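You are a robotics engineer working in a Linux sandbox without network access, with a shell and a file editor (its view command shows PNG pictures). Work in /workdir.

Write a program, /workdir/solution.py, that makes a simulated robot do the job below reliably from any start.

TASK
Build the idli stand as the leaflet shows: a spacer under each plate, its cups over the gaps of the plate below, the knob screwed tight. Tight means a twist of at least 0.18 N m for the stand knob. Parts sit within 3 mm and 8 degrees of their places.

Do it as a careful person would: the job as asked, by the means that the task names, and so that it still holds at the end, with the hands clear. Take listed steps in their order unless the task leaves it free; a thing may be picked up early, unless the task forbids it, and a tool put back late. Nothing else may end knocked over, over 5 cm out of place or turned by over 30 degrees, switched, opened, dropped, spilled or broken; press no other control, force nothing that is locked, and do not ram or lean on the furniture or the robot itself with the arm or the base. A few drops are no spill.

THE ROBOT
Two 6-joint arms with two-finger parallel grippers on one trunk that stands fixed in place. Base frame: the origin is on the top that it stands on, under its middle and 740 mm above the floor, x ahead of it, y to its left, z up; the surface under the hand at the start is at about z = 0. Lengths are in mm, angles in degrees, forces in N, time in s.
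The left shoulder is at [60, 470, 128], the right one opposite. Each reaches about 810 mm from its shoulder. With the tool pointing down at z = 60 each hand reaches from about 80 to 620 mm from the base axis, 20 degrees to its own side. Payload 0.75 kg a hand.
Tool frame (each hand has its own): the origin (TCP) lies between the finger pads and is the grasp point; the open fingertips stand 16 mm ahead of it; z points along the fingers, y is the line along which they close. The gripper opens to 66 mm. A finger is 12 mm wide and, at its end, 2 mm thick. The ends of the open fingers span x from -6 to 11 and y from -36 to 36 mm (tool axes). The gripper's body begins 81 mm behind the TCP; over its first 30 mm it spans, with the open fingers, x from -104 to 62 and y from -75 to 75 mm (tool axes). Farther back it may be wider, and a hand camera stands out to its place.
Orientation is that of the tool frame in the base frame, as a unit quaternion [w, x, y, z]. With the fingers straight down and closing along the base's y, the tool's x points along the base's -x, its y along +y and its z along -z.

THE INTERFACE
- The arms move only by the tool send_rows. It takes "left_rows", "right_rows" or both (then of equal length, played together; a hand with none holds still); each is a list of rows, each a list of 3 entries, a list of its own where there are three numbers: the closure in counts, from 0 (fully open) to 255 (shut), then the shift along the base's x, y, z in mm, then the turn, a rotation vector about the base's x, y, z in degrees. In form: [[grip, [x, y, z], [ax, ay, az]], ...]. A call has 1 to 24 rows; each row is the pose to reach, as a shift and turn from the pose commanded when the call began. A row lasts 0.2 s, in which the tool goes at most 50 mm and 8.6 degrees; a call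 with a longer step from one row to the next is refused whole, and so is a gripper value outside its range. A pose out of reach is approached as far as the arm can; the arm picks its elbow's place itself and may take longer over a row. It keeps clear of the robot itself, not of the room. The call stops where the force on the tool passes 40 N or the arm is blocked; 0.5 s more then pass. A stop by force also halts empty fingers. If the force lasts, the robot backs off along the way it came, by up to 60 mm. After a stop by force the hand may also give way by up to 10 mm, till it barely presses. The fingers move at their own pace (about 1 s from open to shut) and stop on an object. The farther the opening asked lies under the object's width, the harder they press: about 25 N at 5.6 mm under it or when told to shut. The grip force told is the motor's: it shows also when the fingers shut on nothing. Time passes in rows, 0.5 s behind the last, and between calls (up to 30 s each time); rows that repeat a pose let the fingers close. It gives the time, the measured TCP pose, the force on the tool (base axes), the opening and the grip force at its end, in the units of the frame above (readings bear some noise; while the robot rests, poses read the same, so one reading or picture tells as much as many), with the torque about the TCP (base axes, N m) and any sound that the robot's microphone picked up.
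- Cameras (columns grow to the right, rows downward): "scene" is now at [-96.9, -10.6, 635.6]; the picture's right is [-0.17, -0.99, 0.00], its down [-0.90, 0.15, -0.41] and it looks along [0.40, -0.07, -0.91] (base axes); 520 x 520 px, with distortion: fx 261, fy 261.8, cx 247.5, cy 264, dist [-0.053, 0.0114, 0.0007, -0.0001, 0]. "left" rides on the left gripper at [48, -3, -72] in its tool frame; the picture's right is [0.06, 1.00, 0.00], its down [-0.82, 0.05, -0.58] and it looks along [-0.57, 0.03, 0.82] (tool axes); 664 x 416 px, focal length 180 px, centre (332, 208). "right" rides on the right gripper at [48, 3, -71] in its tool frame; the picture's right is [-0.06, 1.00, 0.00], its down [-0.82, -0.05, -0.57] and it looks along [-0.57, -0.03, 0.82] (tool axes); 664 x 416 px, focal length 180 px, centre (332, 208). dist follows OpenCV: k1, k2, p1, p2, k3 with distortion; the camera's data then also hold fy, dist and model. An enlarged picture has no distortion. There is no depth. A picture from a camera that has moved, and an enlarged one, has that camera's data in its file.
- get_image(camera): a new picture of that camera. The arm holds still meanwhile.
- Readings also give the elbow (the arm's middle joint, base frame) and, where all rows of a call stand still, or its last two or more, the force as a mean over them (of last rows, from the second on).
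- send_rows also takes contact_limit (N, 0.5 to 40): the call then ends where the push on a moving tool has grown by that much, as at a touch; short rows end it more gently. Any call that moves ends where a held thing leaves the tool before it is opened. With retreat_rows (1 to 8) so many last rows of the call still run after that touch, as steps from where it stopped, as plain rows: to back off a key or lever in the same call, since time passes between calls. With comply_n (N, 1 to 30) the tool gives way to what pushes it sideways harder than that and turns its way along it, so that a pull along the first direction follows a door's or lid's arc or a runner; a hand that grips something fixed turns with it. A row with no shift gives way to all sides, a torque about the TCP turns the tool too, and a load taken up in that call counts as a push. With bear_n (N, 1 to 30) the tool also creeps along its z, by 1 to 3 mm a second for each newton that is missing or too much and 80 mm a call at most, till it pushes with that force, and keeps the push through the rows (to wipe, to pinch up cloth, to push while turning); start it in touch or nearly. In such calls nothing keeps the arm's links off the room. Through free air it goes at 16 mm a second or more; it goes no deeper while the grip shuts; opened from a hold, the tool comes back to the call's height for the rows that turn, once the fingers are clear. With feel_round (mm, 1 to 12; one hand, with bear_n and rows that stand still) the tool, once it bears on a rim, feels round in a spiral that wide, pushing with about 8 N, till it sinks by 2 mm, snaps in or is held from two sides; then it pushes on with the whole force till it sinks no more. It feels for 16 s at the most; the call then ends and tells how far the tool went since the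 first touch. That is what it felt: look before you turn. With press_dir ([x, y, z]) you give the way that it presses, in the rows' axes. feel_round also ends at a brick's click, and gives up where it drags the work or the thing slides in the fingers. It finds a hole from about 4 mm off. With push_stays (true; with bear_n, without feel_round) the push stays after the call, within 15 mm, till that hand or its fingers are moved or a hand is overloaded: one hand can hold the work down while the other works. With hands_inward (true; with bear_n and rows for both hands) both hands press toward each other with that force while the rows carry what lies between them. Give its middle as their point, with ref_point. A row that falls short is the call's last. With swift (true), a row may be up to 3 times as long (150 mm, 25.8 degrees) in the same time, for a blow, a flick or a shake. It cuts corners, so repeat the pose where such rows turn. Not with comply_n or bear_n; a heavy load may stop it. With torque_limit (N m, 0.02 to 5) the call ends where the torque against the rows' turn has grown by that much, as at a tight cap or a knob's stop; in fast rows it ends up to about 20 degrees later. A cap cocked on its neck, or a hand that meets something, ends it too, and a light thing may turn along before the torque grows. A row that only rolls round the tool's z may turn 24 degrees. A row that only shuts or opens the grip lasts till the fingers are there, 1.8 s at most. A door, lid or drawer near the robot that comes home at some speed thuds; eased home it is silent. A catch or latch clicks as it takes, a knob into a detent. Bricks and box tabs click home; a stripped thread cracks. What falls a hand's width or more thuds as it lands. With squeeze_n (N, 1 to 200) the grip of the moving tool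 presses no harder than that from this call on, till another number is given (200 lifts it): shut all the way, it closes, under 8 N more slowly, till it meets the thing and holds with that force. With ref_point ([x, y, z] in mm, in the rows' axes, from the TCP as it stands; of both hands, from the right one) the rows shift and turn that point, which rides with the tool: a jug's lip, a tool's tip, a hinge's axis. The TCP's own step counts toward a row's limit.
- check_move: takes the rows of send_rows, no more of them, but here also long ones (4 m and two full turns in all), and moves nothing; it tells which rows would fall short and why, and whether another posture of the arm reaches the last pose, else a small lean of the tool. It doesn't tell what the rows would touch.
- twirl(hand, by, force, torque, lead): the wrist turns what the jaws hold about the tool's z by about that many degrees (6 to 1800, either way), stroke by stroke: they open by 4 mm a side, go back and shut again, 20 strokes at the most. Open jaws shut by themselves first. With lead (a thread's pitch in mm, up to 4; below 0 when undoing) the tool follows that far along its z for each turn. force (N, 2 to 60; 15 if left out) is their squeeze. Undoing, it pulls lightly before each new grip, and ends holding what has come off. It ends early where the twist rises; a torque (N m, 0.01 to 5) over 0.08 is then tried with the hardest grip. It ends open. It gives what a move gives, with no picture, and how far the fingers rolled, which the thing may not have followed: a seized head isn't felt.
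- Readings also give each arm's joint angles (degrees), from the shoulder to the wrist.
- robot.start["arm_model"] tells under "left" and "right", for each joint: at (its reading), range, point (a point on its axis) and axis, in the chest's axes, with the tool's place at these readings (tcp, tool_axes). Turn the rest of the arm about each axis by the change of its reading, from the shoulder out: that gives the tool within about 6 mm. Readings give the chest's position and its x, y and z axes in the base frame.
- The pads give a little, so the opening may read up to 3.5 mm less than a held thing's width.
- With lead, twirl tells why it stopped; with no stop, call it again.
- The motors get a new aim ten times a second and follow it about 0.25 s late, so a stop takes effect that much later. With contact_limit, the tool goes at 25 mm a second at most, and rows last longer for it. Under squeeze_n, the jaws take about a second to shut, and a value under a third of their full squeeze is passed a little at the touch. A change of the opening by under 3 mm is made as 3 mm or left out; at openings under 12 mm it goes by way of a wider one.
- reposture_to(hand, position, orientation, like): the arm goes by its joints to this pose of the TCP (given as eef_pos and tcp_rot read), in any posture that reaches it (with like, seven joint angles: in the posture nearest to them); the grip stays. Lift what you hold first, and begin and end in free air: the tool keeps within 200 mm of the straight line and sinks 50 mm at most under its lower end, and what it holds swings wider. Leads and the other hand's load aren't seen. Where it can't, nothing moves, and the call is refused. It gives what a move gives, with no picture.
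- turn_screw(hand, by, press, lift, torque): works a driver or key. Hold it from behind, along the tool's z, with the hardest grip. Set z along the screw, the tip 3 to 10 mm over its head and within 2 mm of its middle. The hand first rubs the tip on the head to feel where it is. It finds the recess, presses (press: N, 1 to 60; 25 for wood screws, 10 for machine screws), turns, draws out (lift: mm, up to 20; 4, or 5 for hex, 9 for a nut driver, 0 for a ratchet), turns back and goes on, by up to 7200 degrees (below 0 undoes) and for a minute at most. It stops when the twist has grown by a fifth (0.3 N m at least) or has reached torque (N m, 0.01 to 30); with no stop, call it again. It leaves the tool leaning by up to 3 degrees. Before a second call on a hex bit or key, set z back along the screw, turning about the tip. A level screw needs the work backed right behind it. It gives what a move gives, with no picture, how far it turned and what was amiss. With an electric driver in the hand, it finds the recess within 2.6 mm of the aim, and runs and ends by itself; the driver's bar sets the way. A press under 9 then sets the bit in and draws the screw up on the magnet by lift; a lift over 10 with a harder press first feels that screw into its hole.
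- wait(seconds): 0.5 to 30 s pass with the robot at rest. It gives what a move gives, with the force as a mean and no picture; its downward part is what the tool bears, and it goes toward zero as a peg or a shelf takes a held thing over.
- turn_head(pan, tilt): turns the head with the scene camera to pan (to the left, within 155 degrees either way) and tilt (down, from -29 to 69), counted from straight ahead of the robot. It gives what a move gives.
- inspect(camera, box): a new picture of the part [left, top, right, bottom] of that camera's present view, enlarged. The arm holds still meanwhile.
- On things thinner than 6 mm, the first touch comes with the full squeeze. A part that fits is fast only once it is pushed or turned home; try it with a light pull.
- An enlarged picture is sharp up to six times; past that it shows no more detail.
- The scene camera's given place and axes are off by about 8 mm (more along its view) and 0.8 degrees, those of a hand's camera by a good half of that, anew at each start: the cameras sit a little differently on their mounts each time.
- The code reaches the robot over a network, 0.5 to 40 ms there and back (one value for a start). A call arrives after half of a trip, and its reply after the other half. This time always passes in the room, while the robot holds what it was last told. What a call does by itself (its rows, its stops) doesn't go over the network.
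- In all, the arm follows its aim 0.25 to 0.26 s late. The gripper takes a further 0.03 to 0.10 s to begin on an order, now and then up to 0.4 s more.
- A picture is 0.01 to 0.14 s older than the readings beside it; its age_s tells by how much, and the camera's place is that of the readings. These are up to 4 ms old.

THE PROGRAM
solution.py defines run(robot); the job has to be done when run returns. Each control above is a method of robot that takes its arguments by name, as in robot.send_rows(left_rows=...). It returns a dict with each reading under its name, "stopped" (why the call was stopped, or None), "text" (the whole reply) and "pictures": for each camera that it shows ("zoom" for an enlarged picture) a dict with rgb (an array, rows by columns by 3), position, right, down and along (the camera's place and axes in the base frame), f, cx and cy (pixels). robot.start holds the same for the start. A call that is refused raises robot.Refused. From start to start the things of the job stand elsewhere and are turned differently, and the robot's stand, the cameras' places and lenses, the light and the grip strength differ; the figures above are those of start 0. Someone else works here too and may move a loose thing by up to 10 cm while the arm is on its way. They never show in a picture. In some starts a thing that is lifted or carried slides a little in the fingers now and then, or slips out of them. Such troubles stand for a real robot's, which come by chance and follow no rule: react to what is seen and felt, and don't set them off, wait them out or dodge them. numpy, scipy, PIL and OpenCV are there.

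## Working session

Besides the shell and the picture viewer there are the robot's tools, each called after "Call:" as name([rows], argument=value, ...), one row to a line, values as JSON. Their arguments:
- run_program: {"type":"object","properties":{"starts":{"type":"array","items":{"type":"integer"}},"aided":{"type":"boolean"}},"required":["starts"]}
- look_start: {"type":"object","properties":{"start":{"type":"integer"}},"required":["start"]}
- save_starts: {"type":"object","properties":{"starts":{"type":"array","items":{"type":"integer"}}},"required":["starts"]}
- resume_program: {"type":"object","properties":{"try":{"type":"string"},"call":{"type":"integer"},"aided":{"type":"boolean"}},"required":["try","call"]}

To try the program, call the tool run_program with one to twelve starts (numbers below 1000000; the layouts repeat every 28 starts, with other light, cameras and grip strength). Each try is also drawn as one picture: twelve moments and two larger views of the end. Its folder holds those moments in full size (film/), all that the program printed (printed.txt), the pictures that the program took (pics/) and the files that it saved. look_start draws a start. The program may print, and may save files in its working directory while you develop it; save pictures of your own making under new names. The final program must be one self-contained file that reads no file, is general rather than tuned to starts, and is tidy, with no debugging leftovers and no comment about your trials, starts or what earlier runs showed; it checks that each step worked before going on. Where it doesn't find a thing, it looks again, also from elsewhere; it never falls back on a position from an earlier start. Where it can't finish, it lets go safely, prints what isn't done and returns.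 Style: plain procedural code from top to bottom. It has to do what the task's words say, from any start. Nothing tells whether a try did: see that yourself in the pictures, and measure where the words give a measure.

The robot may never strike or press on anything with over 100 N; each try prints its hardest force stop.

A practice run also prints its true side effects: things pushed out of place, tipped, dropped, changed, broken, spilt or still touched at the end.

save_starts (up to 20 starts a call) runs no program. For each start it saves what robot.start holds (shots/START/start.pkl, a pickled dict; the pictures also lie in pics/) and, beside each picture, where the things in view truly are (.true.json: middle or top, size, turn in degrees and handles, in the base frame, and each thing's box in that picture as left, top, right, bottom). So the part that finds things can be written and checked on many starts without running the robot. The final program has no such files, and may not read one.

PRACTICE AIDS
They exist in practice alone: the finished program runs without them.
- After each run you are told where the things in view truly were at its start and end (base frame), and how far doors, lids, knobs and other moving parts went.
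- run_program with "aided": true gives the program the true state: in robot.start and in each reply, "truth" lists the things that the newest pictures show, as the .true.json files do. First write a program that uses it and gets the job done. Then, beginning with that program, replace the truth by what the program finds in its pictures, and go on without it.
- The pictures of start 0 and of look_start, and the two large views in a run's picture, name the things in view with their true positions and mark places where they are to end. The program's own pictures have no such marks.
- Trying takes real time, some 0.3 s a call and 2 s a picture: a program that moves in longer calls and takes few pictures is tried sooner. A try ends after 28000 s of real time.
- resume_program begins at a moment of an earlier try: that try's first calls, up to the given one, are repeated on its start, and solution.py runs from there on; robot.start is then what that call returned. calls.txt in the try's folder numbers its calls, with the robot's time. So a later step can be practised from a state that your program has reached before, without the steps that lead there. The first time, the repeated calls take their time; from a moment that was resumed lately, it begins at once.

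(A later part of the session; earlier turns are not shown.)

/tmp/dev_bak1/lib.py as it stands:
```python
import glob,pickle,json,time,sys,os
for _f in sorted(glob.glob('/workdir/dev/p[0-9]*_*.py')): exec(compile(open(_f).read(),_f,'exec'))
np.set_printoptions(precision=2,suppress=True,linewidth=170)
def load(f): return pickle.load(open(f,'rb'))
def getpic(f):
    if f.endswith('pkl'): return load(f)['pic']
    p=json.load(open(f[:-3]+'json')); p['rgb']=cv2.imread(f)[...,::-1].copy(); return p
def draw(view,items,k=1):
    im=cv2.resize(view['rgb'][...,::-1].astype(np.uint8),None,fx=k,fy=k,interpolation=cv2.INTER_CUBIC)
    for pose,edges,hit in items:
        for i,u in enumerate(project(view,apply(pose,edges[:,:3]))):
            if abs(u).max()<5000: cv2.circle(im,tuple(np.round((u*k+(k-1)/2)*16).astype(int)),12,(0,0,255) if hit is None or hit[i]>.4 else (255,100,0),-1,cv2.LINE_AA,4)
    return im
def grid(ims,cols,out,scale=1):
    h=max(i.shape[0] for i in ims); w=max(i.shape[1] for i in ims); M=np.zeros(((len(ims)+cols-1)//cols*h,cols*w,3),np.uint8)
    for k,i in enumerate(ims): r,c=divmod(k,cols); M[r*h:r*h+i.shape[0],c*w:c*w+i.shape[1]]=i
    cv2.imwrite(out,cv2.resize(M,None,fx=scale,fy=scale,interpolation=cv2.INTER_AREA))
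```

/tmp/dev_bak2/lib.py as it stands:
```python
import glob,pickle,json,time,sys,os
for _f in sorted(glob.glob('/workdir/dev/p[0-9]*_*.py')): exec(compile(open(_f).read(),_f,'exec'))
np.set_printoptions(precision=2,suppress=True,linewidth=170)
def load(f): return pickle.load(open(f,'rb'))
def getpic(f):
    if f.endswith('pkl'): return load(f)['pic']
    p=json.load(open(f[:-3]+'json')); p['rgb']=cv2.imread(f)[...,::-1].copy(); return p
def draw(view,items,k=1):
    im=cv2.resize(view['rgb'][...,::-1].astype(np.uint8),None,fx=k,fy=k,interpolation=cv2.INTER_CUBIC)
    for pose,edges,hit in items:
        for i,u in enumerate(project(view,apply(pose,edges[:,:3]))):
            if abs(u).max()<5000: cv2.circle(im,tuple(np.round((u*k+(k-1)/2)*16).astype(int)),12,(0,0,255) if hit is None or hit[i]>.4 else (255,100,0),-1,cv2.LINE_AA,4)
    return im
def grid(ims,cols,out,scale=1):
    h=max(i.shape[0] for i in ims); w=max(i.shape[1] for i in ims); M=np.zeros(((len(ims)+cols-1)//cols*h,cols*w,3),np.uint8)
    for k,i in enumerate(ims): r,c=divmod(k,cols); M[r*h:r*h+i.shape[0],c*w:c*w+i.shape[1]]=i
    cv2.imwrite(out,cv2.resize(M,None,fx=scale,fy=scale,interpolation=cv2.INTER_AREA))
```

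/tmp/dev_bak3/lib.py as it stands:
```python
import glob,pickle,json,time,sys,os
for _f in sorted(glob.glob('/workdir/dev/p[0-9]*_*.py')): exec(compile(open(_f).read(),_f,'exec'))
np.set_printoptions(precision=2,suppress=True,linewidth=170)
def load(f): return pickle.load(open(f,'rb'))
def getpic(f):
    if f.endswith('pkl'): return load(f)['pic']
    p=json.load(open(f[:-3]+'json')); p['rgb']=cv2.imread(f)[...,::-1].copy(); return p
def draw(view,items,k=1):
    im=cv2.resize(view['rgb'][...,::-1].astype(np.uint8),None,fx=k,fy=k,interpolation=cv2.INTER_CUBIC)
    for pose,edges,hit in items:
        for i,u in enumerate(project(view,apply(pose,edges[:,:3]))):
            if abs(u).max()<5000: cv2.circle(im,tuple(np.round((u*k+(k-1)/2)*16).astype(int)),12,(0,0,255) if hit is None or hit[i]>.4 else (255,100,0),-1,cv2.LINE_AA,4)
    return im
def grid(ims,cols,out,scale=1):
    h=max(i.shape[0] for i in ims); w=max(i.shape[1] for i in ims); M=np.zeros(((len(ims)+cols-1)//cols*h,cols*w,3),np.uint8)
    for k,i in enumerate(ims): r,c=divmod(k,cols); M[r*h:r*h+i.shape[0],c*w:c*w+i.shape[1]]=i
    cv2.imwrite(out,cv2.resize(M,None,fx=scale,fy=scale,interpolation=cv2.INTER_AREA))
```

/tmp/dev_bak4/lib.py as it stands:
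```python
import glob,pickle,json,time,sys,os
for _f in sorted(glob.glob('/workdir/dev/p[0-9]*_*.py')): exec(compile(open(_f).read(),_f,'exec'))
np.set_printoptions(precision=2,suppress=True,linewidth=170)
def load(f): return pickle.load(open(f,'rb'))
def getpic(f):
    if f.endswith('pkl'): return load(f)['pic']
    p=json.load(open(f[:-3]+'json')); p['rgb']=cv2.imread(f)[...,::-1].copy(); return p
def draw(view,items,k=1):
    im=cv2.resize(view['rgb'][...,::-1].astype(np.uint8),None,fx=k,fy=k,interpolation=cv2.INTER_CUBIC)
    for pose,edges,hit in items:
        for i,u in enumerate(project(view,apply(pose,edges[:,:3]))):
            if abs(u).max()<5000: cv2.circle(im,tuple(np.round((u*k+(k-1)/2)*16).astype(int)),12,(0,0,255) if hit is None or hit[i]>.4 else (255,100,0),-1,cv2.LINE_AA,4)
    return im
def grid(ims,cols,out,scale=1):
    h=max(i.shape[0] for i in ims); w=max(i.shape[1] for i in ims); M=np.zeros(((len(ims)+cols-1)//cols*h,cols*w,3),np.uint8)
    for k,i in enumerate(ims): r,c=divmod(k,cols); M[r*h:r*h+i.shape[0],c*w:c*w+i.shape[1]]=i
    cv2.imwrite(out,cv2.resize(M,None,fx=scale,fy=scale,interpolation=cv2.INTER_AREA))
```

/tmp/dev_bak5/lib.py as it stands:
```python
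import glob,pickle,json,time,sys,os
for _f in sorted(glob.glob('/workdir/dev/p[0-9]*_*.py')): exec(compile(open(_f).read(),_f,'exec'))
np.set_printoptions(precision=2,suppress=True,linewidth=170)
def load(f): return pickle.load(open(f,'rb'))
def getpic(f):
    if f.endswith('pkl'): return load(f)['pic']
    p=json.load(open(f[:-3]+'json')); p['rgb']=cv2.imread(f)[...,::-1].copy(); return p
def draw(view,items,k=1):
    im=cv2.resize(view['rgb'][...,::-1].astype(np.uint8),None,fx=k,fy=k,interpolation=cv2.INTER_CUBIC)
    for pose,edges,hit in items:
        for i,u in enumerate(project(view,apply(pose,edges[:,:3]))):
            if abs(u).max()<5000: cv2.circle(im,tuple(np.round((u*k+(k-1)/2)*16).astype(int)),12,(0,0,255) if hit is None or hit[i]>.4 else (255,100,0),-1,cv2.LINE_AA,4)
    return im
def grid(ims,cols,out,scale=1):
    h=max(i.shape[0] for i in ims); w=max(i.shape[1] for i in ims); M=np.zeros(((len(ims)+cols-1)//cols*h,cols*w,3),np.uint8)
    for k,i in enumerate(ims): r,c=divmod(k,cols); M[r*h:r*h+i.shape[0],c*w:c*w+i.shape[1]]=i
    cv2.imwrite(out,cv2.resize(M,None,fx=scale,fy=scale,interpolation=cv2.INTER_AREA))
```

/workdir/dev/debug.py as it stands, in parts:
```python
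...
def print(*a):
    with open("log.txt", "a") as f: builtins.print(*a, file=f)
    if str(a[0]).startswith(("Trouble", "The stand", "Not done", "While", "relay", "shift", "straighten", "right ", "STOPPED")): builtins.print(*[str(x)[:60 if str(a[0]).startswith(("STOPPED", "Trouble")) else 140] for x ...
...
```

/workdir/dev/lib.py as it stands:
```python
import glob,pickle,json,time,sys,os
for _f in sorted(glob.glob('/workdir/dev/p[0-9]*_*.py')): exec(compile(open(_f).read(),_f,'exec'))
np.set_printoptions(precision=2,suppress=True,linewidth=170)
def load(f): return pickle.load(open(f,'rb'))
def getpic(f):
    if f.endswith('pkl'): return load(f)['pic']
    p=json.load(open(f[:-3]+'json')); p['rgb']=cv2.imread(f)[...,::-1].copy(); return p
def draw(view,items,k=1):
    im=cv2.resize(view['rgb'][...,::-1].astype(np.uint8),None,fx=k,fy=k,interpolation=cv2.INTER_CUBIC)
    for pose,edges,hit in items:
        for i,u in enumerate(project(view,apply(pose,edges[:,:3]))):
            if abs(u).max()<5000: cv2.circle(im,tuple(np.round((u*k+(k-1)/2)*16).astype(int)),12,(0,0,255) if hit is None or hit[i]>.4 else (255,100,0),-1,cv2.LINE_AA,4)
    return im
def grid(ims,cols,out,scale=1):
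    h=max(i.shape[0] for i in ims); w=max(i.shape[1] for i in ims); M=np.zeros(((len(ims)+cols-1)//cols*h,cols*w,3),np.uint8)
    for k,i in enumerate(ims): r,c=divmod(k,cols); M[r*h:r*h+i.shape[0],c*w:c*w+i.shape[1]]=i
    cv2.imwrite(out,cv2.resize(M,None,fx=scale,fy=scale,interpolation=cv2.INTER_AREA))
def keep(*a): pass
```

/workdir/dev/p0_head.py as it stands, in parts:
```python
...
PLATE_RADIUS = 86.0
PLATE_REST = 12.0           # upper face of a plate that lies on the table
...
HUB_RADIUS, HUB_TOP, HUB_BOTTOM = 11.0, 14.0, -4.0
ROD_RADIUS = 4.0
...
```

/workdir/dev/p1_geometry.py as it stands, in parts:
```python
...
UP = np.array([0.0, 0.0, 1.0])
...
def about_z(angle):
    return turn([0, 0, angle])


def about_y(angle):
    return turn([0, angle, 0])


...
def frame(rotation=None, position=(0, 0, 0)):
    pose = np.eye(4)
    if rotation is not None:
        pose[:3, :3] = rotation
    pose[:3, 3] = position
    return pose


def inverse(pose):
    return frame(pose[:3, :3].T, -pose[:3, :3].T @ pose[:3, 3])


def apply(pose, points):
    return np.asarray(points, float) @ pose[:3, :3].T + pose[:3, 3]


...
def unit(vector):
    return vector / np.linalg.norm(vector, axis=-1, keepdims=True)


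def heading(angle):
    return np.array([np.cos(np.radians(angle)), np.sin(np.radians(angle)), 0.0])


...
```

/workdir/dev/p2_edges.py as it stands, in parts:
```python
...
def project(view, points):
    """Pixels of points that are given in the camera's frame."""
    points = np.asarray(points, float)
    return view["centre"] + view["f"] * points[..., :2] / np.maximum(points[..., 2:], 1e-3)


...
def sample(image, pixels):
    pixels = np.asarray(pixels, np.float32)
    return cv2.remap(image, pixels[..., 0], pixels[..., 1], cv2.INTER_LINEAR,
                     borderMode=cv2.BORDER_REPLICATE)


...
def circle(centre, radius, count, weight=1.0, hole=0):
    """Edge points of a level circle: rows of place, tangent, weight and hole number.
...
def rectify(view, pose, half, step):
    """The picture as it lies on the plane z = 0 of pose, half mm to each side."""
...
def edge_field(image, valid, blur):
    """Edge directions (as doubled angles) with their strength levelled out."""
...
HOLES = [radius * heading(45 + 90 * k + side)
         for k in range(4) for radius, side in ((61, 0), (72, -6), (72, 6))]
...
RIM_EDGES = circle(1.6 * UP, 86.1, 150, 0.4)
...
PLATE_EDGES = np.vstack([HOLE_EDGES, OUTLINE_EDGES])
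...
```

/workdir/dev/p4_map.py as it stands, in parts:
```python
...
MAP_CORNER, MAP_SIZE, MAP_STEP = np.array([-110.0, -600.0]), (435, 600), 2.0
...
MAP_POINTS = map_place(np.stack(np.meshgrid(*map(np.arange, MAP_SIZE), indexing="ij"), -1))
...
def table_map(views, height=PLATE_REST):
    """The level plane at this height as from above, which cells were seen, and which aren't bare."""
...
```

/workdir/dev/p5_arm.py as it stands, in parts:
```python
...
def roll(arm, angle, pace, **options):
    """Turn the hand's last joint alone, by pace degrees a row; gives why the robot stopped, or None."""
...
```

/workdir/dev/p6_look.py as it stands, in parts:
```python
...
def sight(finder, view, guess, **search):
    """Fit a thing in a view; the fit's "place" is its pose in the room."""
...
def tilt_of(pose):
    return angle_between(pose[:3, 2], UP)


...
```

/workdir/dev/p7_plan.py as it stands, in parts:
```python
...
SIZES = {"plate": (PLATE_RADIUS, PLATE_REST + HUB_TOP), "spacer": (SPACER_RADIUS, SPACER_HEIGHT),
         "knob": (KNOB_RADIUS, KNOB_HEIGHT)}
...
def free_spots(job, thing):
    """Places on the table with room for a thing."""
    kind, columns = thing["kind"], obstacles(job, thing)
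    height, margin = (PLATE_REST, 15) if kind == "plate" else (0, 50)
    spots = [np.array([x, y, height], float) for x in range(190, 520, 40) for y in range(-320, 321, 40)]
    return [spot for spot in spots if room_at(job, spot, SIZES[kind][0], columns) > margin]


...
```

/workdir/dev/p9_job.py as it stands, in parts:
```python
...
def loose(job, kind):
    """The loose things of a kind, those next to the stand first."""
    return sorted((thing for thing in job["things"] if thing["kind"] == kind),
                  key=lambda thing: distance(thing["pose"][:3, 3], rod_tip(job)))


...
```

View /tmp/a.png

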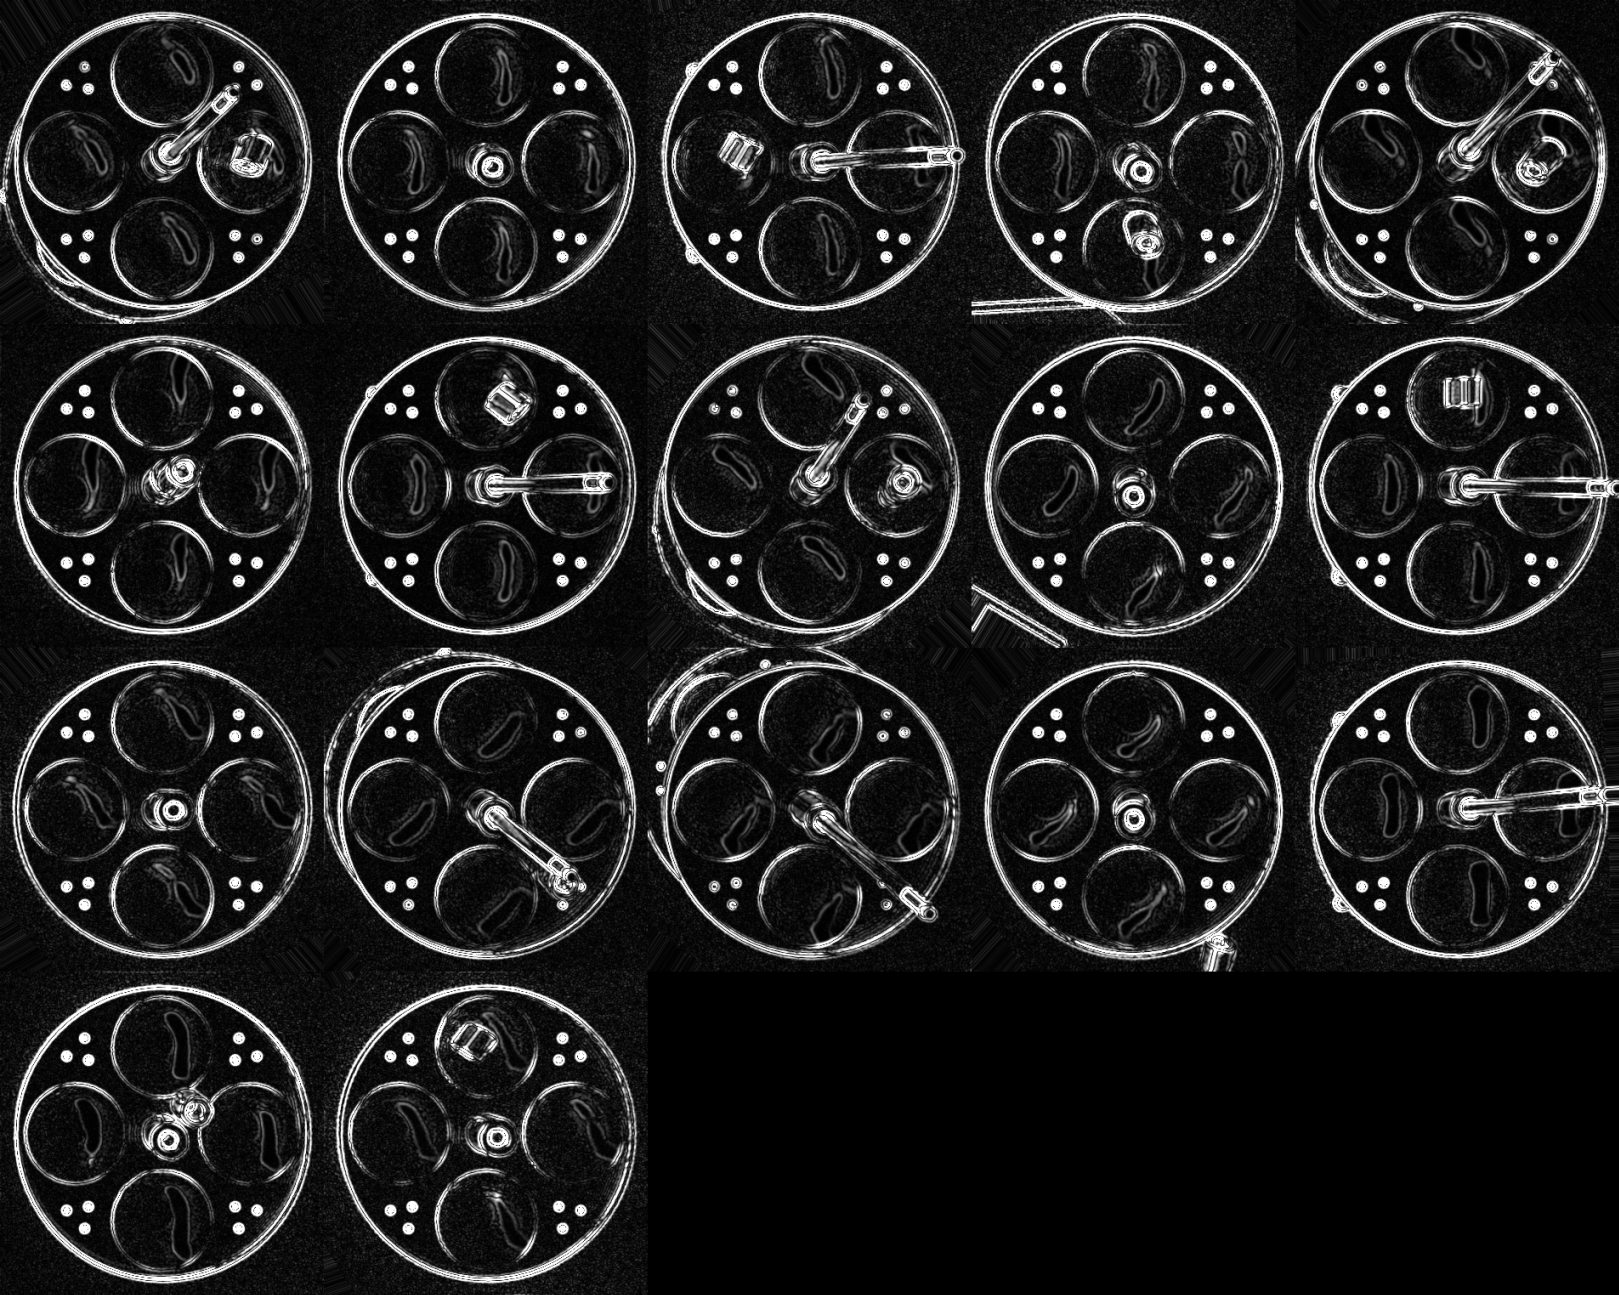

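```bash
cd /workdir && cat > /tmp/t2.py <<'E'
exec(open('/workdir/dev/lib.py').read())
CUP_DEPTH, CUP_CURVE = 11.0, 44.5
CUPS = np.array([51.03 * heading(90 * k) for k in range(4)])
def find_stray(view, plate, kind, post):
    radius, step = SIZES[kind][0], 0.5
    image, clear = rectify(view, plate, 100, step)
    eye = inverse(plate)[:3, 3]
    points = np.mgrid[-100:100.1:step, -100:100.1:step, 0:1][[1, 0, 2], ..., 0].transpose(1, 2, 0)
    def apart(centres):
        return np.min([np.hypot(*(points - centre)[..., :2].T).T for centre in centres], 0)
    def flat(points):
        return eye + (points - eye) * eye[2] / (eye[2] - points[..., 2:])
    tone = np.log(image.mean(2) + 25)
    if kind == "spacer":
        signs = np.minimum(abs(cv2.GaussianBlur(tone, (0, 0), 0.8) - cv2.GaussianBlur(tone, (0, 0), 1.6)) / 0.04, 1)
        clear &= (apart(HOLES) > 3.5) & (abs(apart(CUPS) - 29.3) > 1.8) & (apart([0 * UP]) < 82)
        clear &= apart(flat(np.arange(0, HUB_TOP + 1, 2)[:, None] * UP)) > HUB_RADIUS + 2
        clear &= apart(flat(np.arange(0, post + 1, 3)[:, None] * UP)) > 2 * ROD_RADIUS
    else:
        signs = np.clip(np.median(tone[apart([0 * UP]) < 82]) - tone, 0, 1.5) / 1.5
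    disc = cv2.getStructuringElement(cv2.MORPH_ELLIPSE, (int(4.4 * radius) | 1,) * 2).astype(np.float32); disc /= disc.sum()
    share = cv2.filter2D(clear.astype(np.float32), -1, disc)
    scores = cv2.filter2D((signs * clear).astype(np.float32), -1, disc) / np.maximum(share, 0.5) ** 0.7
    spots = points + (radius + np.minimum(CUP_CURVE - CUP_DEPTH - np.sqrt(np.maximum(CUP_CURVE ** 2 - apart(CUPS) ** 2, 0)), 0))[..., None] * UP
    scores = sample(scores, flat(spots)[..., :2] / step + 200) * (abs(apart([0 * UP]) - 50) < 31)
    best = np.unravel_index(scores.argmax(), scores.shape)
    second = scores[apart([points[best]]) > 2.6 * radius].max()
    return spots[best], scores[best], second
for kind in ('spacer', 'knob'):
  for it in load('/tmp/strays.pkl'):
    if it['kind'] != kind: continue
    row = []
    for w in it['views']:
        p, s, s2 = find_stray(w['view'], w['pose'], kind, 159 - it['z'] if it['stand'] else 0)
        tr = [q for n, q in w['truth'] if kind in n]
        row.append('%.2f/%.2f %s' % (s, s2, (p - tr[0]).round() if tr else '-'))
    print(it['name'], ' | '.join(row))
E
time python3 /tmp/t2.py
```

```text
252/spacer0 0.60/0.19 [-2.  5.  0.] | 0.59/0.19 [-1.  5.  0.] | 0.63/0.22 [-2. -3.  1.]
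252/spacer1 0.21/0.21 - | 0.21/0.21 - | 0.21/0.21 -
253/spacer0 0.69/0.18 [-2. -1. -2.] | 0.61/0.19 [ 0.  2. -2.] | 0.63/0.25 [ 2. -6.  0.]
253/spacer1 0.67/0.33 [ 3.  6. -1.] | 0.86/0.19 [ 1. -1. -1.]
254/spacer0 0.64/0.25 [-5.  5.  1.] | 0.46/0.23 [-0.  5.  0.] | 0.39/0.35 [-11.   4.   2.]
254/spacer1 0.21/0.19 [-43.   3. -22.] | 0.52/0.19 [ -1.  16. -13.]
255/spacer0 0.66/0.19 [-1. -0. -2.] | 0.46/0.19 [4. 5. 1.] | 0.66/0.17 [ 1. -3. -1.]
256/spacer0 0.64/0.22 [ 4. -4.  3.] | 0.58/0.34 [4. 3. 2.] | 0.71/0.26 [5. 1. 3.]
256/spacer1 0.23/0.20 - | 0.18/0.17 -
257/spacer0 0.59/0.18 [-4. -0. -1.] | 0.67/0.17 [-2.  5. -1.] | 0.61/0.17 [-3. -1. -1.]
257/spacer1 0.22/0.20 - | 0.16/0.15 -
258/spacer0 0.34/0.14 [-2.  3.  1.] | 0.62/0.14 [-0. -2.  1.] | 0.57/0.15 [-4.  2.  1.]
259/spacer0 0.15/0.14 - | 0.20/0.18 - | 0.17/0.16 -
259/spacer1 0.23/0.22 - | 0.18/0.17 - | 0.24/0.23 -
260/spacer0 0.14/0.14 - | 0.44/0.19 - | 0.20/0.17 -
260/spacer1 0.59/0.16 [-3.  2.  1.] | 0.67/0.22 [-2. -1.  1.]
261/spacer1 0.48/0.24 [-5. -2.  1.] | 0.49/0.19 [-0.  6. -0.]
252/knob2 0.52/0.16 [ 7. -3. -2.] | 0.54/0.23 [-1. -3.  2.] | 0.57/0.18 [ 4.  1. -1.]
254/knob2 0.18/0.16 - | 0.20/0.17 - | 0.23/0.20 -
255/knob2 0.45/0.17 [-11.   3.   1.] | 0.56/0.23 [-8. 11.  1.] | 0.60/0.21 [ -8. -13.   1.]
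256/knob2 0.56/0.09 [-7.  2.  1.] | 0.62/0.18 [ 2. -1. -1.]
257/knob2 0.43/0.15 [-6. -0.  1.] | 0.74/0.22 [-4.  3.  1.] | 0.59/0.19 [-0. -5. -1.]
258/knob2 0.62/0.15 [-6. -3.  5.] | 0.60/0.21 [-4.  2.  6.] | 0.57/0.22 [  9. -13.   2.]
260/knob2 0.19/0.16 - | 0.64/0.22 - | 0.22/0.21 -
261/knob2 0.68/0.23 [-14.  -6.   5.] | 0.70/0.23 [-12.   3.   5.] | 0.64/0.19 [ 2. -9.  3.]
real	0m6.178s
user	0m5.969s
sys	0m0.475s
```

```bash
cd /workdir && cat > /tmp/t3.py <<'E'
exec(open('/workdir/dev/lib.py').read())
CUP_DEPTH, CUP_CURVE = 11.0, 44.5
CUPS = np.array([51.03 * heading(90 * k) for k in range(4)])
AXES = [about_z(137.5 * k) @ about_y(np.degrees(np.arccos(1 - (k + 0.5) / 80))) for k in range(160)]
HP, GAIN = float(sys.argv[1]), float(sys.argv[2])
def plain(view, plate, post):
    scale = view["f"] / plate[2, 3]
    known = [(point, 1.5) for point in PLATE_EDGES[:, :3]] + [(z * UP, HUB_RADIUS + 1 if z < HUB_TOP + 1 else ROD_RADIUS + 2) for z in range(0, int(max(post, HUB_TOP)) + 1, 2)]
    valid = np.ones(view["rgb"].shape[:2], np.float32)
    for point, radius in known:
        point = apply(plate, point)
        cv2.circle(valid, project(view, point).round().astype(int).tolist(), round(radius * view["f"] / point[2]), 0, -1)
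    rgb = view["rgb"]
    detail = np.clip(100 + GAIN * (rgb - cv2.GaussianBlur(rgb, (0, 0), HP * scale)), 0, 255)
    half = lambda im: cv2.resize(im, None, fx=0.5, fy=0.5, interpolation=cv2.INTER_AREA)
    view["field"] = edge_field(half(detail), half(valid), 0.9)
def search(view, guess, kind, around, spread, step):
    model, measure = {"spacer": (shaded_spacer, edge_match), "knob": (knob_edges, outline_contrast)}[kind]
    radius, height = SIZES[kind]
    spots = np.mgrid[-spread:spread + 0.1:step, -spread:spread + 0.1:step, 0:1].reshape(3, -1).T + [*around[:2], 0]
    r = np.hypot(*spots.T[:2]); spots = spots[(r > 19) & (r < 80)]
    off = np.minimum(np.linalg.norm(spots[:, None] - CUPS, axis=2).min(1), CUP_CURVE)
    spots[:, 2] = radius + np.minimum(CUP_CURVE - CUP_DEPTH - np.sqrt(CUP_CURVE ** 2 - off ** 2), 0)
    middle = spots.mean(0)
    best = np.full(len(spots), -1.0)
    for k, rotation in enumerate(AXES):
        pose = guess @ frame(rotation, middle - rotation[:, 2] * height / 2)
        if kind == "spacer" and pose[:3, 2] @ pose[:3, 3] > 0: continue
        s = measure(view, pose, model(pose)[::2], (spots - middle) @ guess[:3, :3].T)
        best = np.maximum(best, s)
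    return spots, best
def one(it):
    kind = it['kind']; row = []
    for w in it['views'][:1]:
        plain(w['view'], w['pose'], 159 - it['z'] if it['stand'] else 0)
        spots, best = search(w['view'], w['pose'], kind, [0, 0], 80, 2.0)
        i = best.argmax(); s2 = best[np.linalg.norm(spots - spots[i], axis=1) > 22].max()
        tr = [q for n, q in w['truth'] if kind in n]
        row.append('%.2f/%.2f %s' % (best[i], s2, (spots[i] - tr[0]).round() if tr else '-'))
    return it['name'] + ' ' + ' | '.join(row)
from multiprocessing import Pool
cv2.setNumThreads(1)
with Pool(2) as p:
    for r in p.map(one, [it for it in load('/tmp/strays.pkl') if it['kind'] == 'spacer']): print(r)
E
export OMP_NUM_THREADS=1; python3 /tmp/t3.py 1.0 1.0 > /tmp/o1; python3 /tmp/t3.py 1.5 0.6 > /tmp/o2;  python3 /tmp/t3.py 1.0 0.5 > /tmp/o3; paste /tmp/o1 /tmp/o2 /tmp/o3 | column -t -s$'\t'
```

```text
bash: column: command not found
```

```bash
paste /tmp/o1 /tmp/o2 /tmp/o3
```

```text
252/spacer0 0.49/0.40 [1. 1. 0.]	252/spacer0 0.47/0.37 [1. 1. 0.]	252/spacer0 0.41/0.34 [1. 1. 0.]
252/spacer1 0.42/0.34 -	252/spacer1 0.41/0.32 -	252/spacer1 0.40/0.25 -
253/spacer0 0.42/0.34 [-1. -0. -2.]	253/spacer0 0.40/0.34 [-1. -0. -2.]	253/spacer0 0.35/0.32 [-1. -0. -2.]
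253/spacer1 0.51/0.42 [-0. -1. -1.]	253/spacer1 0.48/0.40 [-0. -1. -1.]	253/spacer1 0.42/0.36 [-0. -1. -1.]
254/spacer0 0.42/0.35 [0. 0. 0.]	254/spacer0 0.43/0.35 [0. 0. 0.]	254/spacer0 0.33/0.33 [-32. -68.   8.]
254/spacer1 0.49/0.33 [ 36. -61. -13.]	254/spacer1 0.47/0.31 [ 36. -61. -13.]	254/spacer1 0.46/0.29 [ 36. -61. -13.]
255/spacer0 0.40/0.33 [ 0. -0. -1.]	255/spacer0 0.41/0.31 [ 0. -0. -1.]	255/spacer0 0.35/0.26 [ 0. -0. -1.]
256/spacer0 0.54/0.29 [ 5. -1.  3.]	256/spacer0 0.51/0.29 [ 5. -1.  3.]	256/spacer0 0.44/0.27 [ 5. -1.  3.]
256/spacer1 0.41/0.33 -	256/spacer1 0.39/0.32 -	256/spacer1 0.35/0.26 -
257/spacer0 0.52/0.35 [-1. -1. -1.]	257/spacer0 0.51/0.34 [-1. -1. -1.]	257/spacer0 0.44/0.32 [-1. -1. -1.]
257/spacer1 0.37/0.31 -	257/spacer1 0.35/0.28 -	257/spacer1 0.32/0.24 -
258/spacer0 0.36/0.32 [22. -9.  1.]	258/spacer0 0.35/0.31 [22. -9.  1.]	258/spacer0 0.29/0.27 [22. -9.  1.]
259/spacer0 0.34/0.26 -	259/spacer0 0.33/0.25 -	259/spacer0 0.27/0.21 -
259/spacer1 0.39/0.36 -	259/spacer1 0.38/0.35 -	259/spacer1 0.34/0.30 -
260/spacer0 0.29/0.29 -	260/spacer0 0.28/0.27 -	260/spacer0 0.26/0.22 -
260/spacer1 0.41/0.29 [-1.  0.  1.]	260/spacer1 0.40/0.29 [-1.  0.  1.]	260/spacer1 0.33/0.27 [-1.  0.  1.]
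261/spacer1 0.42/0.32 [ 1. -1. -0.]	261/spacer1 0.39/0.29 [ 1. -1. -0.]	261/spacer1 0.32/0.26 [ 1. -1. -0.]
```

```bash
cd /workdir && cat > /tmp/t4.py <<'E'
exec(open('/workdir/dev/lib.py').read())
SLANTS = [about_z(angle) @ about_y(tilt) for tilt in range(0, 66, 8) for angle in np.linspace(0, 360, max(min(tilt, 24), 1), endpoint=False)]
def leaning_rims(chart, eye, top):
    field = edge_field(chart["image"], cv2.erode(chart["seen"].astype(np.uint8), np.ones((5, 5))), 1.5)
    marks = MAP_POINTS[::2, ::2][cv2.dilate(chart["taken"].astype(np.uint8), np.ones((9, 9)))[::2, ::2] > 0]
    best, poses = np.zeros(len(marks)), np.tile(np.eye(4), (len(marks), 1, 1))
    for slant in SLANTS:
      for floor in (0, top[2]):
        rim = RIM_EDGES[::4, :3] @ slant.T
        height = floor + max(PLATE_REST if floor == 0 else 0, 3 - rim[:, 2].min())
        centres = eye + (marks - eye) * (eye[2] - height) / (eye[2] - PLATE_REST)
        which = np.flatnonzero(np.linalg.norm((centres - top)[:, :2], axis=1) < (70 if floor else 1e9))
        if not len(which): continue
        sights = (centres[which, None] + rim - eye).astype(np.float32)
        cells = (eye[:2] + sights[..., :2] * (PLATE_REST - eye[2]) / sights[..., 2:] - MAP_CORNER) / MAP_STEP
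        x, y = unit(np.roll(cells, 1, 1) - np.roll(cells, -1, 1)).transpose(2, 0, 1)
        found = sample(field, cells[..., ::-1])
        scores = (found[..., 0] * (x * x - y * y) - found[..., 1] * 2 * x * y).mean(1)
        better = scores > best[which]
        best[which[better]] = scores[better]
        poses[which[better], :3, :3], poses[which[better], :3, 3] = slant, centres[which[better]]
    out = []
    while best.max() > 0.12 and len(out) < 6:
        i = best.argmax(); out.append((best[i], poses[i])); best[np.linalg.norm(marks - marks[i], axis=1) < 30] = 0
    return out
def one(f):
    d = load(f); v = d['views'][0]; v['rgb'] = v['rgb'].astype(np.float32)
    t0 = time.time(); chart = table_map([v]); res = leaning_rims(chart, v['pose'][:3, 3], d['top'][:3, 3])
    s = f + ' %.1fs ' % (time.time() - t0) + str([(t['centre'], t['tilt']) for t in d['truth'] if 'plate' in t['name'] and t['tilt'] > 6]) + ' top ' + str(d['top'][:3, 3].round())
    for sc, p in res:
        t0 = time.time(); fit = sight(find_plate, v, p, spread=12, yaw_spread=44, lean=6, depth=0.03)
        s += '\n   %.2f %s %d -> %s %.1f' % (sc, p[:3, 3].round(), tilt_of(p), fit and (fit['place'][:3, 3].round(), round(tilt_of(fit['place'])), fit['holes'], round(fit['score'], 2), round(fit['cups'], 2)), time.time() - t0)
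    return s.replace('np.float64', '').replace('array', '')
from multiprocessing import Pool
cv2.setNumThreads(1)
with Pool(2) as p:
    for r in p.map(one, sorted(glob.glob('runs/031*/plate.rec'))): print(r)
E
OMP_NUM_THREADS=1 python3 /tmp/t4.py
```

```text
runs/031_start224/plate.rec 3.9s [] top [210. -71.  98.]
   0.84 [419.  26.  66.] 48 -> None 0.7
   0.81 [419.  55.  66.] 48 -> None 0.7
   0.72 [415.  -4.  66.] 48 -> None 0.7
   0.68 [206. -69.  99.] 0 -> (([208., -71.,  98.]), 0, 12, 0.72, (0.63)) 0.6
   0.59 [419.  84.  66.] 48 -> (([403.,  65.,  85.]), 49, 0, 0.3, (0.8)) 0.7
   0.58 [419. -33.  66.] 48 -> None 0.7
runs/031_start225/plate.rec 2.7s [([225.0, 124.0, 105.0], 60)] top [260.  94.  30.]
   0.85 [422. 205.  66.] 48 -> None 0.7
   0.84 [422. 176.  66.] 48 -> None 0.7
   0.70 [422. 146.  66.] 48 -> None 0.7
   0.69 [422. 234.  66.] 48 -> None 0.7
   0.60 [232. 120. 103.] 56 -> (([231., 119., 106.]), 61, 8, 0.43, (0.5)) 0.7
   0.59 [422. 264.  66.] 48 -> None 0.7
runs/031_start226/plate.rec 3.1s [([264.0, -118.0, 35.0], 21)] top [313. -51.  29.]
   0.67 [ 264. -127.   37.] 24 -> (([ 265., -128.,   34.]), 21, 12, 0.76, (0.65)) 0.6
   0.52 [480.  22.  66.] 48 -> None 0.7
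   0.52 [488.  62.  66.] 48 -> None 0.7
   0.45 [480.  -7.  66.] 48 -> None 0.7
   0.44 [329. -44.  13.] 8 -> (([315., -49.,  30.]), 0, 7, 0.45, (0.39)) 0.7
   0.43 [188. -46.  80.] 64 -> None 0.7
runs/031_start227/plate.rec 3.7s [([344.0, -95.0, 21.0], 10)] top [192. -29.  98.]
   0.74 [186. -28. 100.] 0 -> (([188., -28.,  98.]), 0, 12, 0.75, (0.69)) 0.6
   0.49 [347. 105.  73.] 56 -> None 0.7
   0.47 [ 341. -100.   13.] 8 -> (([ 338., -101.,   21.]), 10, 9, 0.54, (0.48)) 0.7
   0.43 [128. -15. 172.] 56 -> None 0.7
   0.42 [255. -31.  25.] 16 -> None 0.7
   0.39 [289. -61.  73.] 56 -> None 0.7
runs/031_start228/plate.rec 3.3s [([135.0, -51.0, 50.0], 33)] top [175.  53.  63.]
   0.76 [137. -45.  47.] 32 -> (([137., -46.,  49.]), 33, 12, 0.71, (0.63)) 0.7
   0.60 [169.  50.  77.] 8 -> (([175.,  53.,  65.]), 6, 9, 0.6, (0.54)) 0.6
   0.56 [371.  73.  66.] 48 -> None 0.7
   0.54 [371. 103.  66.] 48 -> None 0.7
   0.52 [371. 187.  66.] 48 -> None 0.7
   0.51 [364. 147.  66.] 48 -> None 0.7
runs/031_start229/plate.rec 3.8s [([398.0, -78.0, 35.0], 21)] top [266.   8.  98.]
   0.67 [257.   7. 111.] 8 -> (([265.,   8.,  98.]), 4, 11, 0.7, (0.65)) 0.6
   0.66 [462. 117.  66.] 48 -> None 0.7
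   0.63 [458. 146.  66.] 48 -> None 0.7
   0.61 [462.  88.  66.] 48 -> None 0.7
   0.54 [458. 176.  66.] 48 -> None 0.7
   0.48 [455.  59.  66.] 48 -> None 0.7
runs/031_start230/plate.rec 2.7s [([302.0, -100.0, 50.0], 33)] top [226. -22.  64.]
   0.85 [414. 102.  66.] 48 -> None 0.7
   0.66 [414. 132.  66.] 48 -> None 0.7
   0.66 [414.  73.  66.] 48 -> None 0.7
   0.57 [414.  44.  66.] 48 -> None 0.7
   0.56 [414. 161.  66.] 48 -> None 0.7
   0.54 [210. -22.  66.] 48 -> None 0.7
runs/031_start231/plate.rec 3.6s [([412.0, -37.0, 32.0], 19)] top [358.  52.  30.]
   0.58 [399. -47.  25.] 16 -> (([399., -44.,  31.]), 19, 12, 0.6, (0.41)) 0.6
   0.56 [507. 152.  57.] 40 -> None 0.7
   0.55 [365.  60.  13.] 8 -> (([356.,  56.,  30.]), 0, 9, 0.58, (0.54)) 0.6
   0.53 [507. 182.  57.] 40 -> None 0.7
   0.50 [310.  25.  73.] 56 -> None 0.7
   0.47 [487. 124.  66.] 48 -> None 0.7
runs/031_start234/plate.rec 3.6s [] top [188. -30.  64.]
   0.84 [188. -33.  65.] 0 -> (([189., -33.,  64.]), 0, 12, 0.71, (0.54)) 0.6
   0.67 [397.  95.  66.] 48 -> None 0.7
   0.64 [397.  66.  66.] 48 -> None 0.6
   0.55 [400. 124.  66.] 48 -> None 0.7
   0.53 [146. 136.  12.] 0 -> (([147., 139.,  13.]), 0, 9, 0.57, (0.61)) 0.6
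   0.50 [397.  37.  66.] 48 -> None 0.7
runs/031_start235/plate.rec 3.9s [([363.0, -83.0, 22.0], 11)] top [258.  52.  64.]
   0.76 [257.  51.  65.] 0 -> (([257.,  52.,  65.]), 0, 12, 0.7, (0.58)) 0.6
   0.66 [451. 102.  66.] 48 -> None 0.7
   0.65 [447. 175.  66.] 48 -> None 0.7
   0.63 [451.  73.  66.] 48 -> None 0.7
   0.62 [447. 143.  66.] 48 -> None 0.7
   0.52 [443. 205.  66.] 48 -> None 0.7
```

```bash
cd /workdir && python3 - <<'E'
s=open('/tmp/t4.py').read()
s=s.replace("height = floor + max(PLATE_REST if floor == 0 else 0, 3 - rim[:, 2].min())","sine = np.hypot(*slant[:2, 2]); height = floor + max((PLATE_REST + 51 * sine) * (floor == 0), 3.5 + PLATE_RADIUS * sine)")
s=s.replace("< (70 if floor else 1e9))","< (70 if floor else 1e9)); which = which[unit(eye - centres[which]) @ slant[:, 2] > 0.33]")
s=s.replace("< 30] = 0","< 40] = 0")
open('/tmp/t4.py','w').write(s)
E
OMP_NUM_THREADS=1 python3 /tmp/t4.py
```

```text
runs/031_start224/plate.rec 3.2s [] top [210. -71.  98.]
   0.67 [205. -69. 101.] 0 -> (([208., -71.,  98.]), 0, 12, 0.72, (0.64)) 0.6
   0.56 [378. -80.  12.] 0 -> (([376., -80.,  13.]), 0, 9, 0.52, (0.44)) 0.6
   0.40 [187. -69.  67.] 48 -> None 0.7
   0.40 [257. -45. 136.] 24 -> None 0.7
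   0.37 [ 270. -100.   38.] 24 -> None 0.7
   0.36 [397. -65.  38.] 24 -> None 0.7
runs/031_start225/plate.rec 2.3s [([225.0, 124.0, 105.0], 60)] top [260.  94.  30.]
   0.60 [234. 109. 105.] 56 -> None 0.8
   0.45 [270.  92.  12.] 0 -> None 0.8
   0.42 [279.  91.  89.] 40 -> None 0.8
   0.32 [354. 143.  49.] 32 -> None 0.8
   0.31 [496. 234.  38.] 24 -> None 0.7
   0.31 [317. 151.  49.] 32 -> None 0.8
runs/031_start226/plate.rec 2.5s [([264.0, -118.0, 35.0], 21)] top [313. -51.  29.]
   0.68 [ 262. -126.   38.] 24 -> (([ 265., -128.,   34.]), 21, 12, 0.75, (0.65)) 0.6
   0.42 [326. -48.  12.] 0 -> (([314., -49.,  31.]), 0, 7, 0.44, (0.4)) 0.7
   0.34 [ 305. -130.   38.] 24 -> None 0.7
   0.34 [226. -98.  49.] 32 -> None 0.8
   0.34 [343. -41.  49.] 32 -> None 0.7
   0.29 [238. -33.  67.] 48 -> None 0.8
runs/031_start227/plate.rec 3.3s [([344.0, -95.0, 21.0], 10)] top [192. -29.  98.]
   0.73 [185. -27. 102.] 0 -> (([188., -28.,  98.]), 0, 12, 0.75, (0.69)) 0.7
   0.47 [337. -99.  19.] 8 -> (([ 338., -101.,   21.]), 10, 9, 0.54, (0.47)) 0.7
   0.39 [255. -31.  38.] 24 -> None 0.8
   0.39 [269. -85.  59.] 40 -> None 0.8
   0.38 [169. -41.  59.] 40 -> None 0.7
   0.38 [180.   4.  75.] 56 -> None 0.8
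runs/031_start228/plate.rec 3.2s [([135.0, -51.0, 50.0], 33)] top [175.  53.  63.]
   0.75 [136. -45.  49.] 32 -> (([137., -46.,  49.]), 33, 12, 0.71, (0.62)) 0.7
   0.59 [168.  50.  79.] 8 -> (([175.,  53.,  65.]), 6, 9, 0.6, (0.53)) 0.6
   0.38 [141.  -7.  75.] 56 -> None 0.8
   0.36 [185. -34.  49.] 32 -> None 0.8
   0.35 [ 95. -21.  81.] 64 -> None 0.7
   0.35 [204.  83.  49.] 32 -> None 0.7
runs/031_start229/plate.rec 3.4s [([398.0, -78.0, 35.0], 21)] top [266.   8.  98.]
   0.65 [255.   7. 113.] 8 -> (([265.,   8.,  98.]), 4, 11, 0.7, (0.65)) 0.6
   0.46 [241.   7.  75.] 56 -> None 0.8
   0.38 [400. -80.  38.] 24 -> (([400., -78.,  34.]), 21, 11, 0.54, (0.38)) 0.7
   0.35 [248.  43.  75.] 56 -> None 0.8
   0.35 [343.   8.  38.] 24 -> None 0.8
   0.33 [554. 172.  27.] 16 -> None 0.8
runs/031_start230/plate.rec 2.6s [([302.0, -100.0, 50.0], 33)] top [226. -22.  64.]
   0.54 [209. -22.  67.] 48 -> None 0.8
   0.53 [305. -90.  49.] 32 -> (([307., -89.,  49.]), 33, 11, 0.49, (0.29)) 0.7
   0.34 [256. -62.  67.] 48 -> None 0.8
   0.34 [256.  -4.  49.] 32 -> None 0.8
   0.31 [184. -44.  59.] 40 -> None 0.8
   0.30 [177.  11.  81.] 64 -> None 0.8
runs/031_start231/plate.rec 3.2s [([412.0, -37.0, 32.0], 19)] top [358.  52.  30.]
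   0.57 [398. -47.  27.] 16 -> (([399., -44.,  31.]), 19, 12, 0.6, (0.41)) 0.6
   0.53 [361.  59.  19.] 8 -> (([356.,  56.,  30.]), 0, 9, 0.58, (0.54)) 0.6
   0.31 [601. 140.  27.] 16 -> None 0.8
   0.31 [301.  64.  49.] 32 -> None 0.8
   0.30 [376.  -4.  59.] 40 -> None 0.8
   0.29 [333.  85.  81.] 64 -> None 0.8
runs/031_start234/plate.rec 3.2s [] top [188. -30.  64.]
   0.83 [187. -33.  67.] 0 -> (([189., -33.,  64.]), 0, 12, 0.71, (0.54)) 0.7
   0.53 [146. 136.  12.] 0 -> (([147., 139.,  13.]), 0, 9, 0.57, (0.61)) 0.7
   0.39 [ 495. -186.   19.] 8 -> None 0.7
   0.37 [145. -21.  81.] 64 -> None 0.8
   0.35 [226.  -8.  49.] 32 -> None 0.8
   0.33 [234. -57.  49.] 32 -> None 0.8
runs/031_start235/plate.rec 3.3s [([363.0, -83.0, 22.0], 11)] top [258.  52.  64.]
   0.75 [256.  51.  67.] 0 -> (([257.,  52.,  65.]), 0, 12, 0.7, (0.58)) 0.7
   0.49 [355. -86.  27.] 16 -> (([359., -87.,  22.]), 11, 12, 0.7, (0.59)) 0.7
   0.36 [230.  53.  49.] 32 -> None 0.9
   0.33 [542. 148.  27.] 16 -> None 0.8
   0.33 [381. -65.  38.] 24 -> None 0.8
   0.30 [294. -49.  49.] 32 -> None 0.8
```

```bash
cd /workdir && grep -h "askew" runs/02[6-9]*/log.txt runs/030*/log.txt | awk '{print $2}' | sort -n | awk '{a[NR]=$1} END{print NR, a[1],a[2],a[3],a[int(NR*0.05)],a[int(NR/2)],a[int(NR*0.95)],a[NR-2],a[NR-1],a[NR]}'; grep -n "askew" dev/p9_job.py; cat > /tmp/t5.py <<'E'
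exec(open('/workdir/dev/lib.py').read())
for r in sorted(glob.glob('runs/030*')):
    f = min(glob.glob(r + '/c*.job'), key=lambda f: int(f.split('/c')[-1][:-4]))
    job = load(f)
    print(r, [len(free_spots(job, t)) for t in loose(job, 'plate')], [len(free_spots(job, t)) for t in loose(job, 'spacer')])
E
python3 /tmp/t5.py
```

```text
130 -5.3 -0.7 -0.5 -0.4 -0.0 0.3 0.5 0.5 0.5
169:    thing, askew = {"kind": "plate", "pose": top_plate(job)}, job["askew"]
171:    plan = easiest_grip(job, thing, columns, [(place, 0), (place, -askew)])
174:    print("straighten", round(askew, 1), plan["arm"]["hand"], plan["lean"], round(plan["course"]), round(plan["cost"], 1))  #dbg
177:    target = arm["load"]["home"] @ frame(about_z(-askew)) @ inverse(arm["load"]["held"])
192:    if distance(before[:3, 3], job["stand"][:3, 3]) < 8 and (job["plates"] > plates or job["askew"]):
193:        askew = wrap(job["askew"] + yaw_of(job["stand"]) - yaw_of(before), 90)
194:        job["askew"] = askew if abs(askew) > 4.5 else 0.0
195:        print("  askew", round(askew, 1))  #dbg
219:    if job["askew"]:
256:           "plates": 0, "spacers": 0, "knob": "loose", "things": [], "empty places": [], "askew": 0.0}
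runs/030_start196 [8, 2, 13] [23, 26, 26]
runs/030_start197 [10, 16, 37] [37, 39, 34]
runs/030_start198 [8, 30, 11] [18, 19, 24]
runs/030_start199 [4, 4, 35] [22, 25, 19]
runs/030_start200 [5, 4, 33] [46, 44, 46]
runs/030_start201 [18, 11, 29] [33, 36, 38]
runs/030_start202 [2, 18, 6] [19, 22, 22]
runs/030_start203 [21, 9, 26] [21, 26, 19]
runs/030_start204 [0, 3, 32] [23, 19, 23]
runs/030_start205 [6, 3, 27] [37, 35, 33]
runs/030_start206 [12, 10, 16] [24, 24, 24]
runs/030_start207 [9, 28, 10] [20, 20, 17]
```

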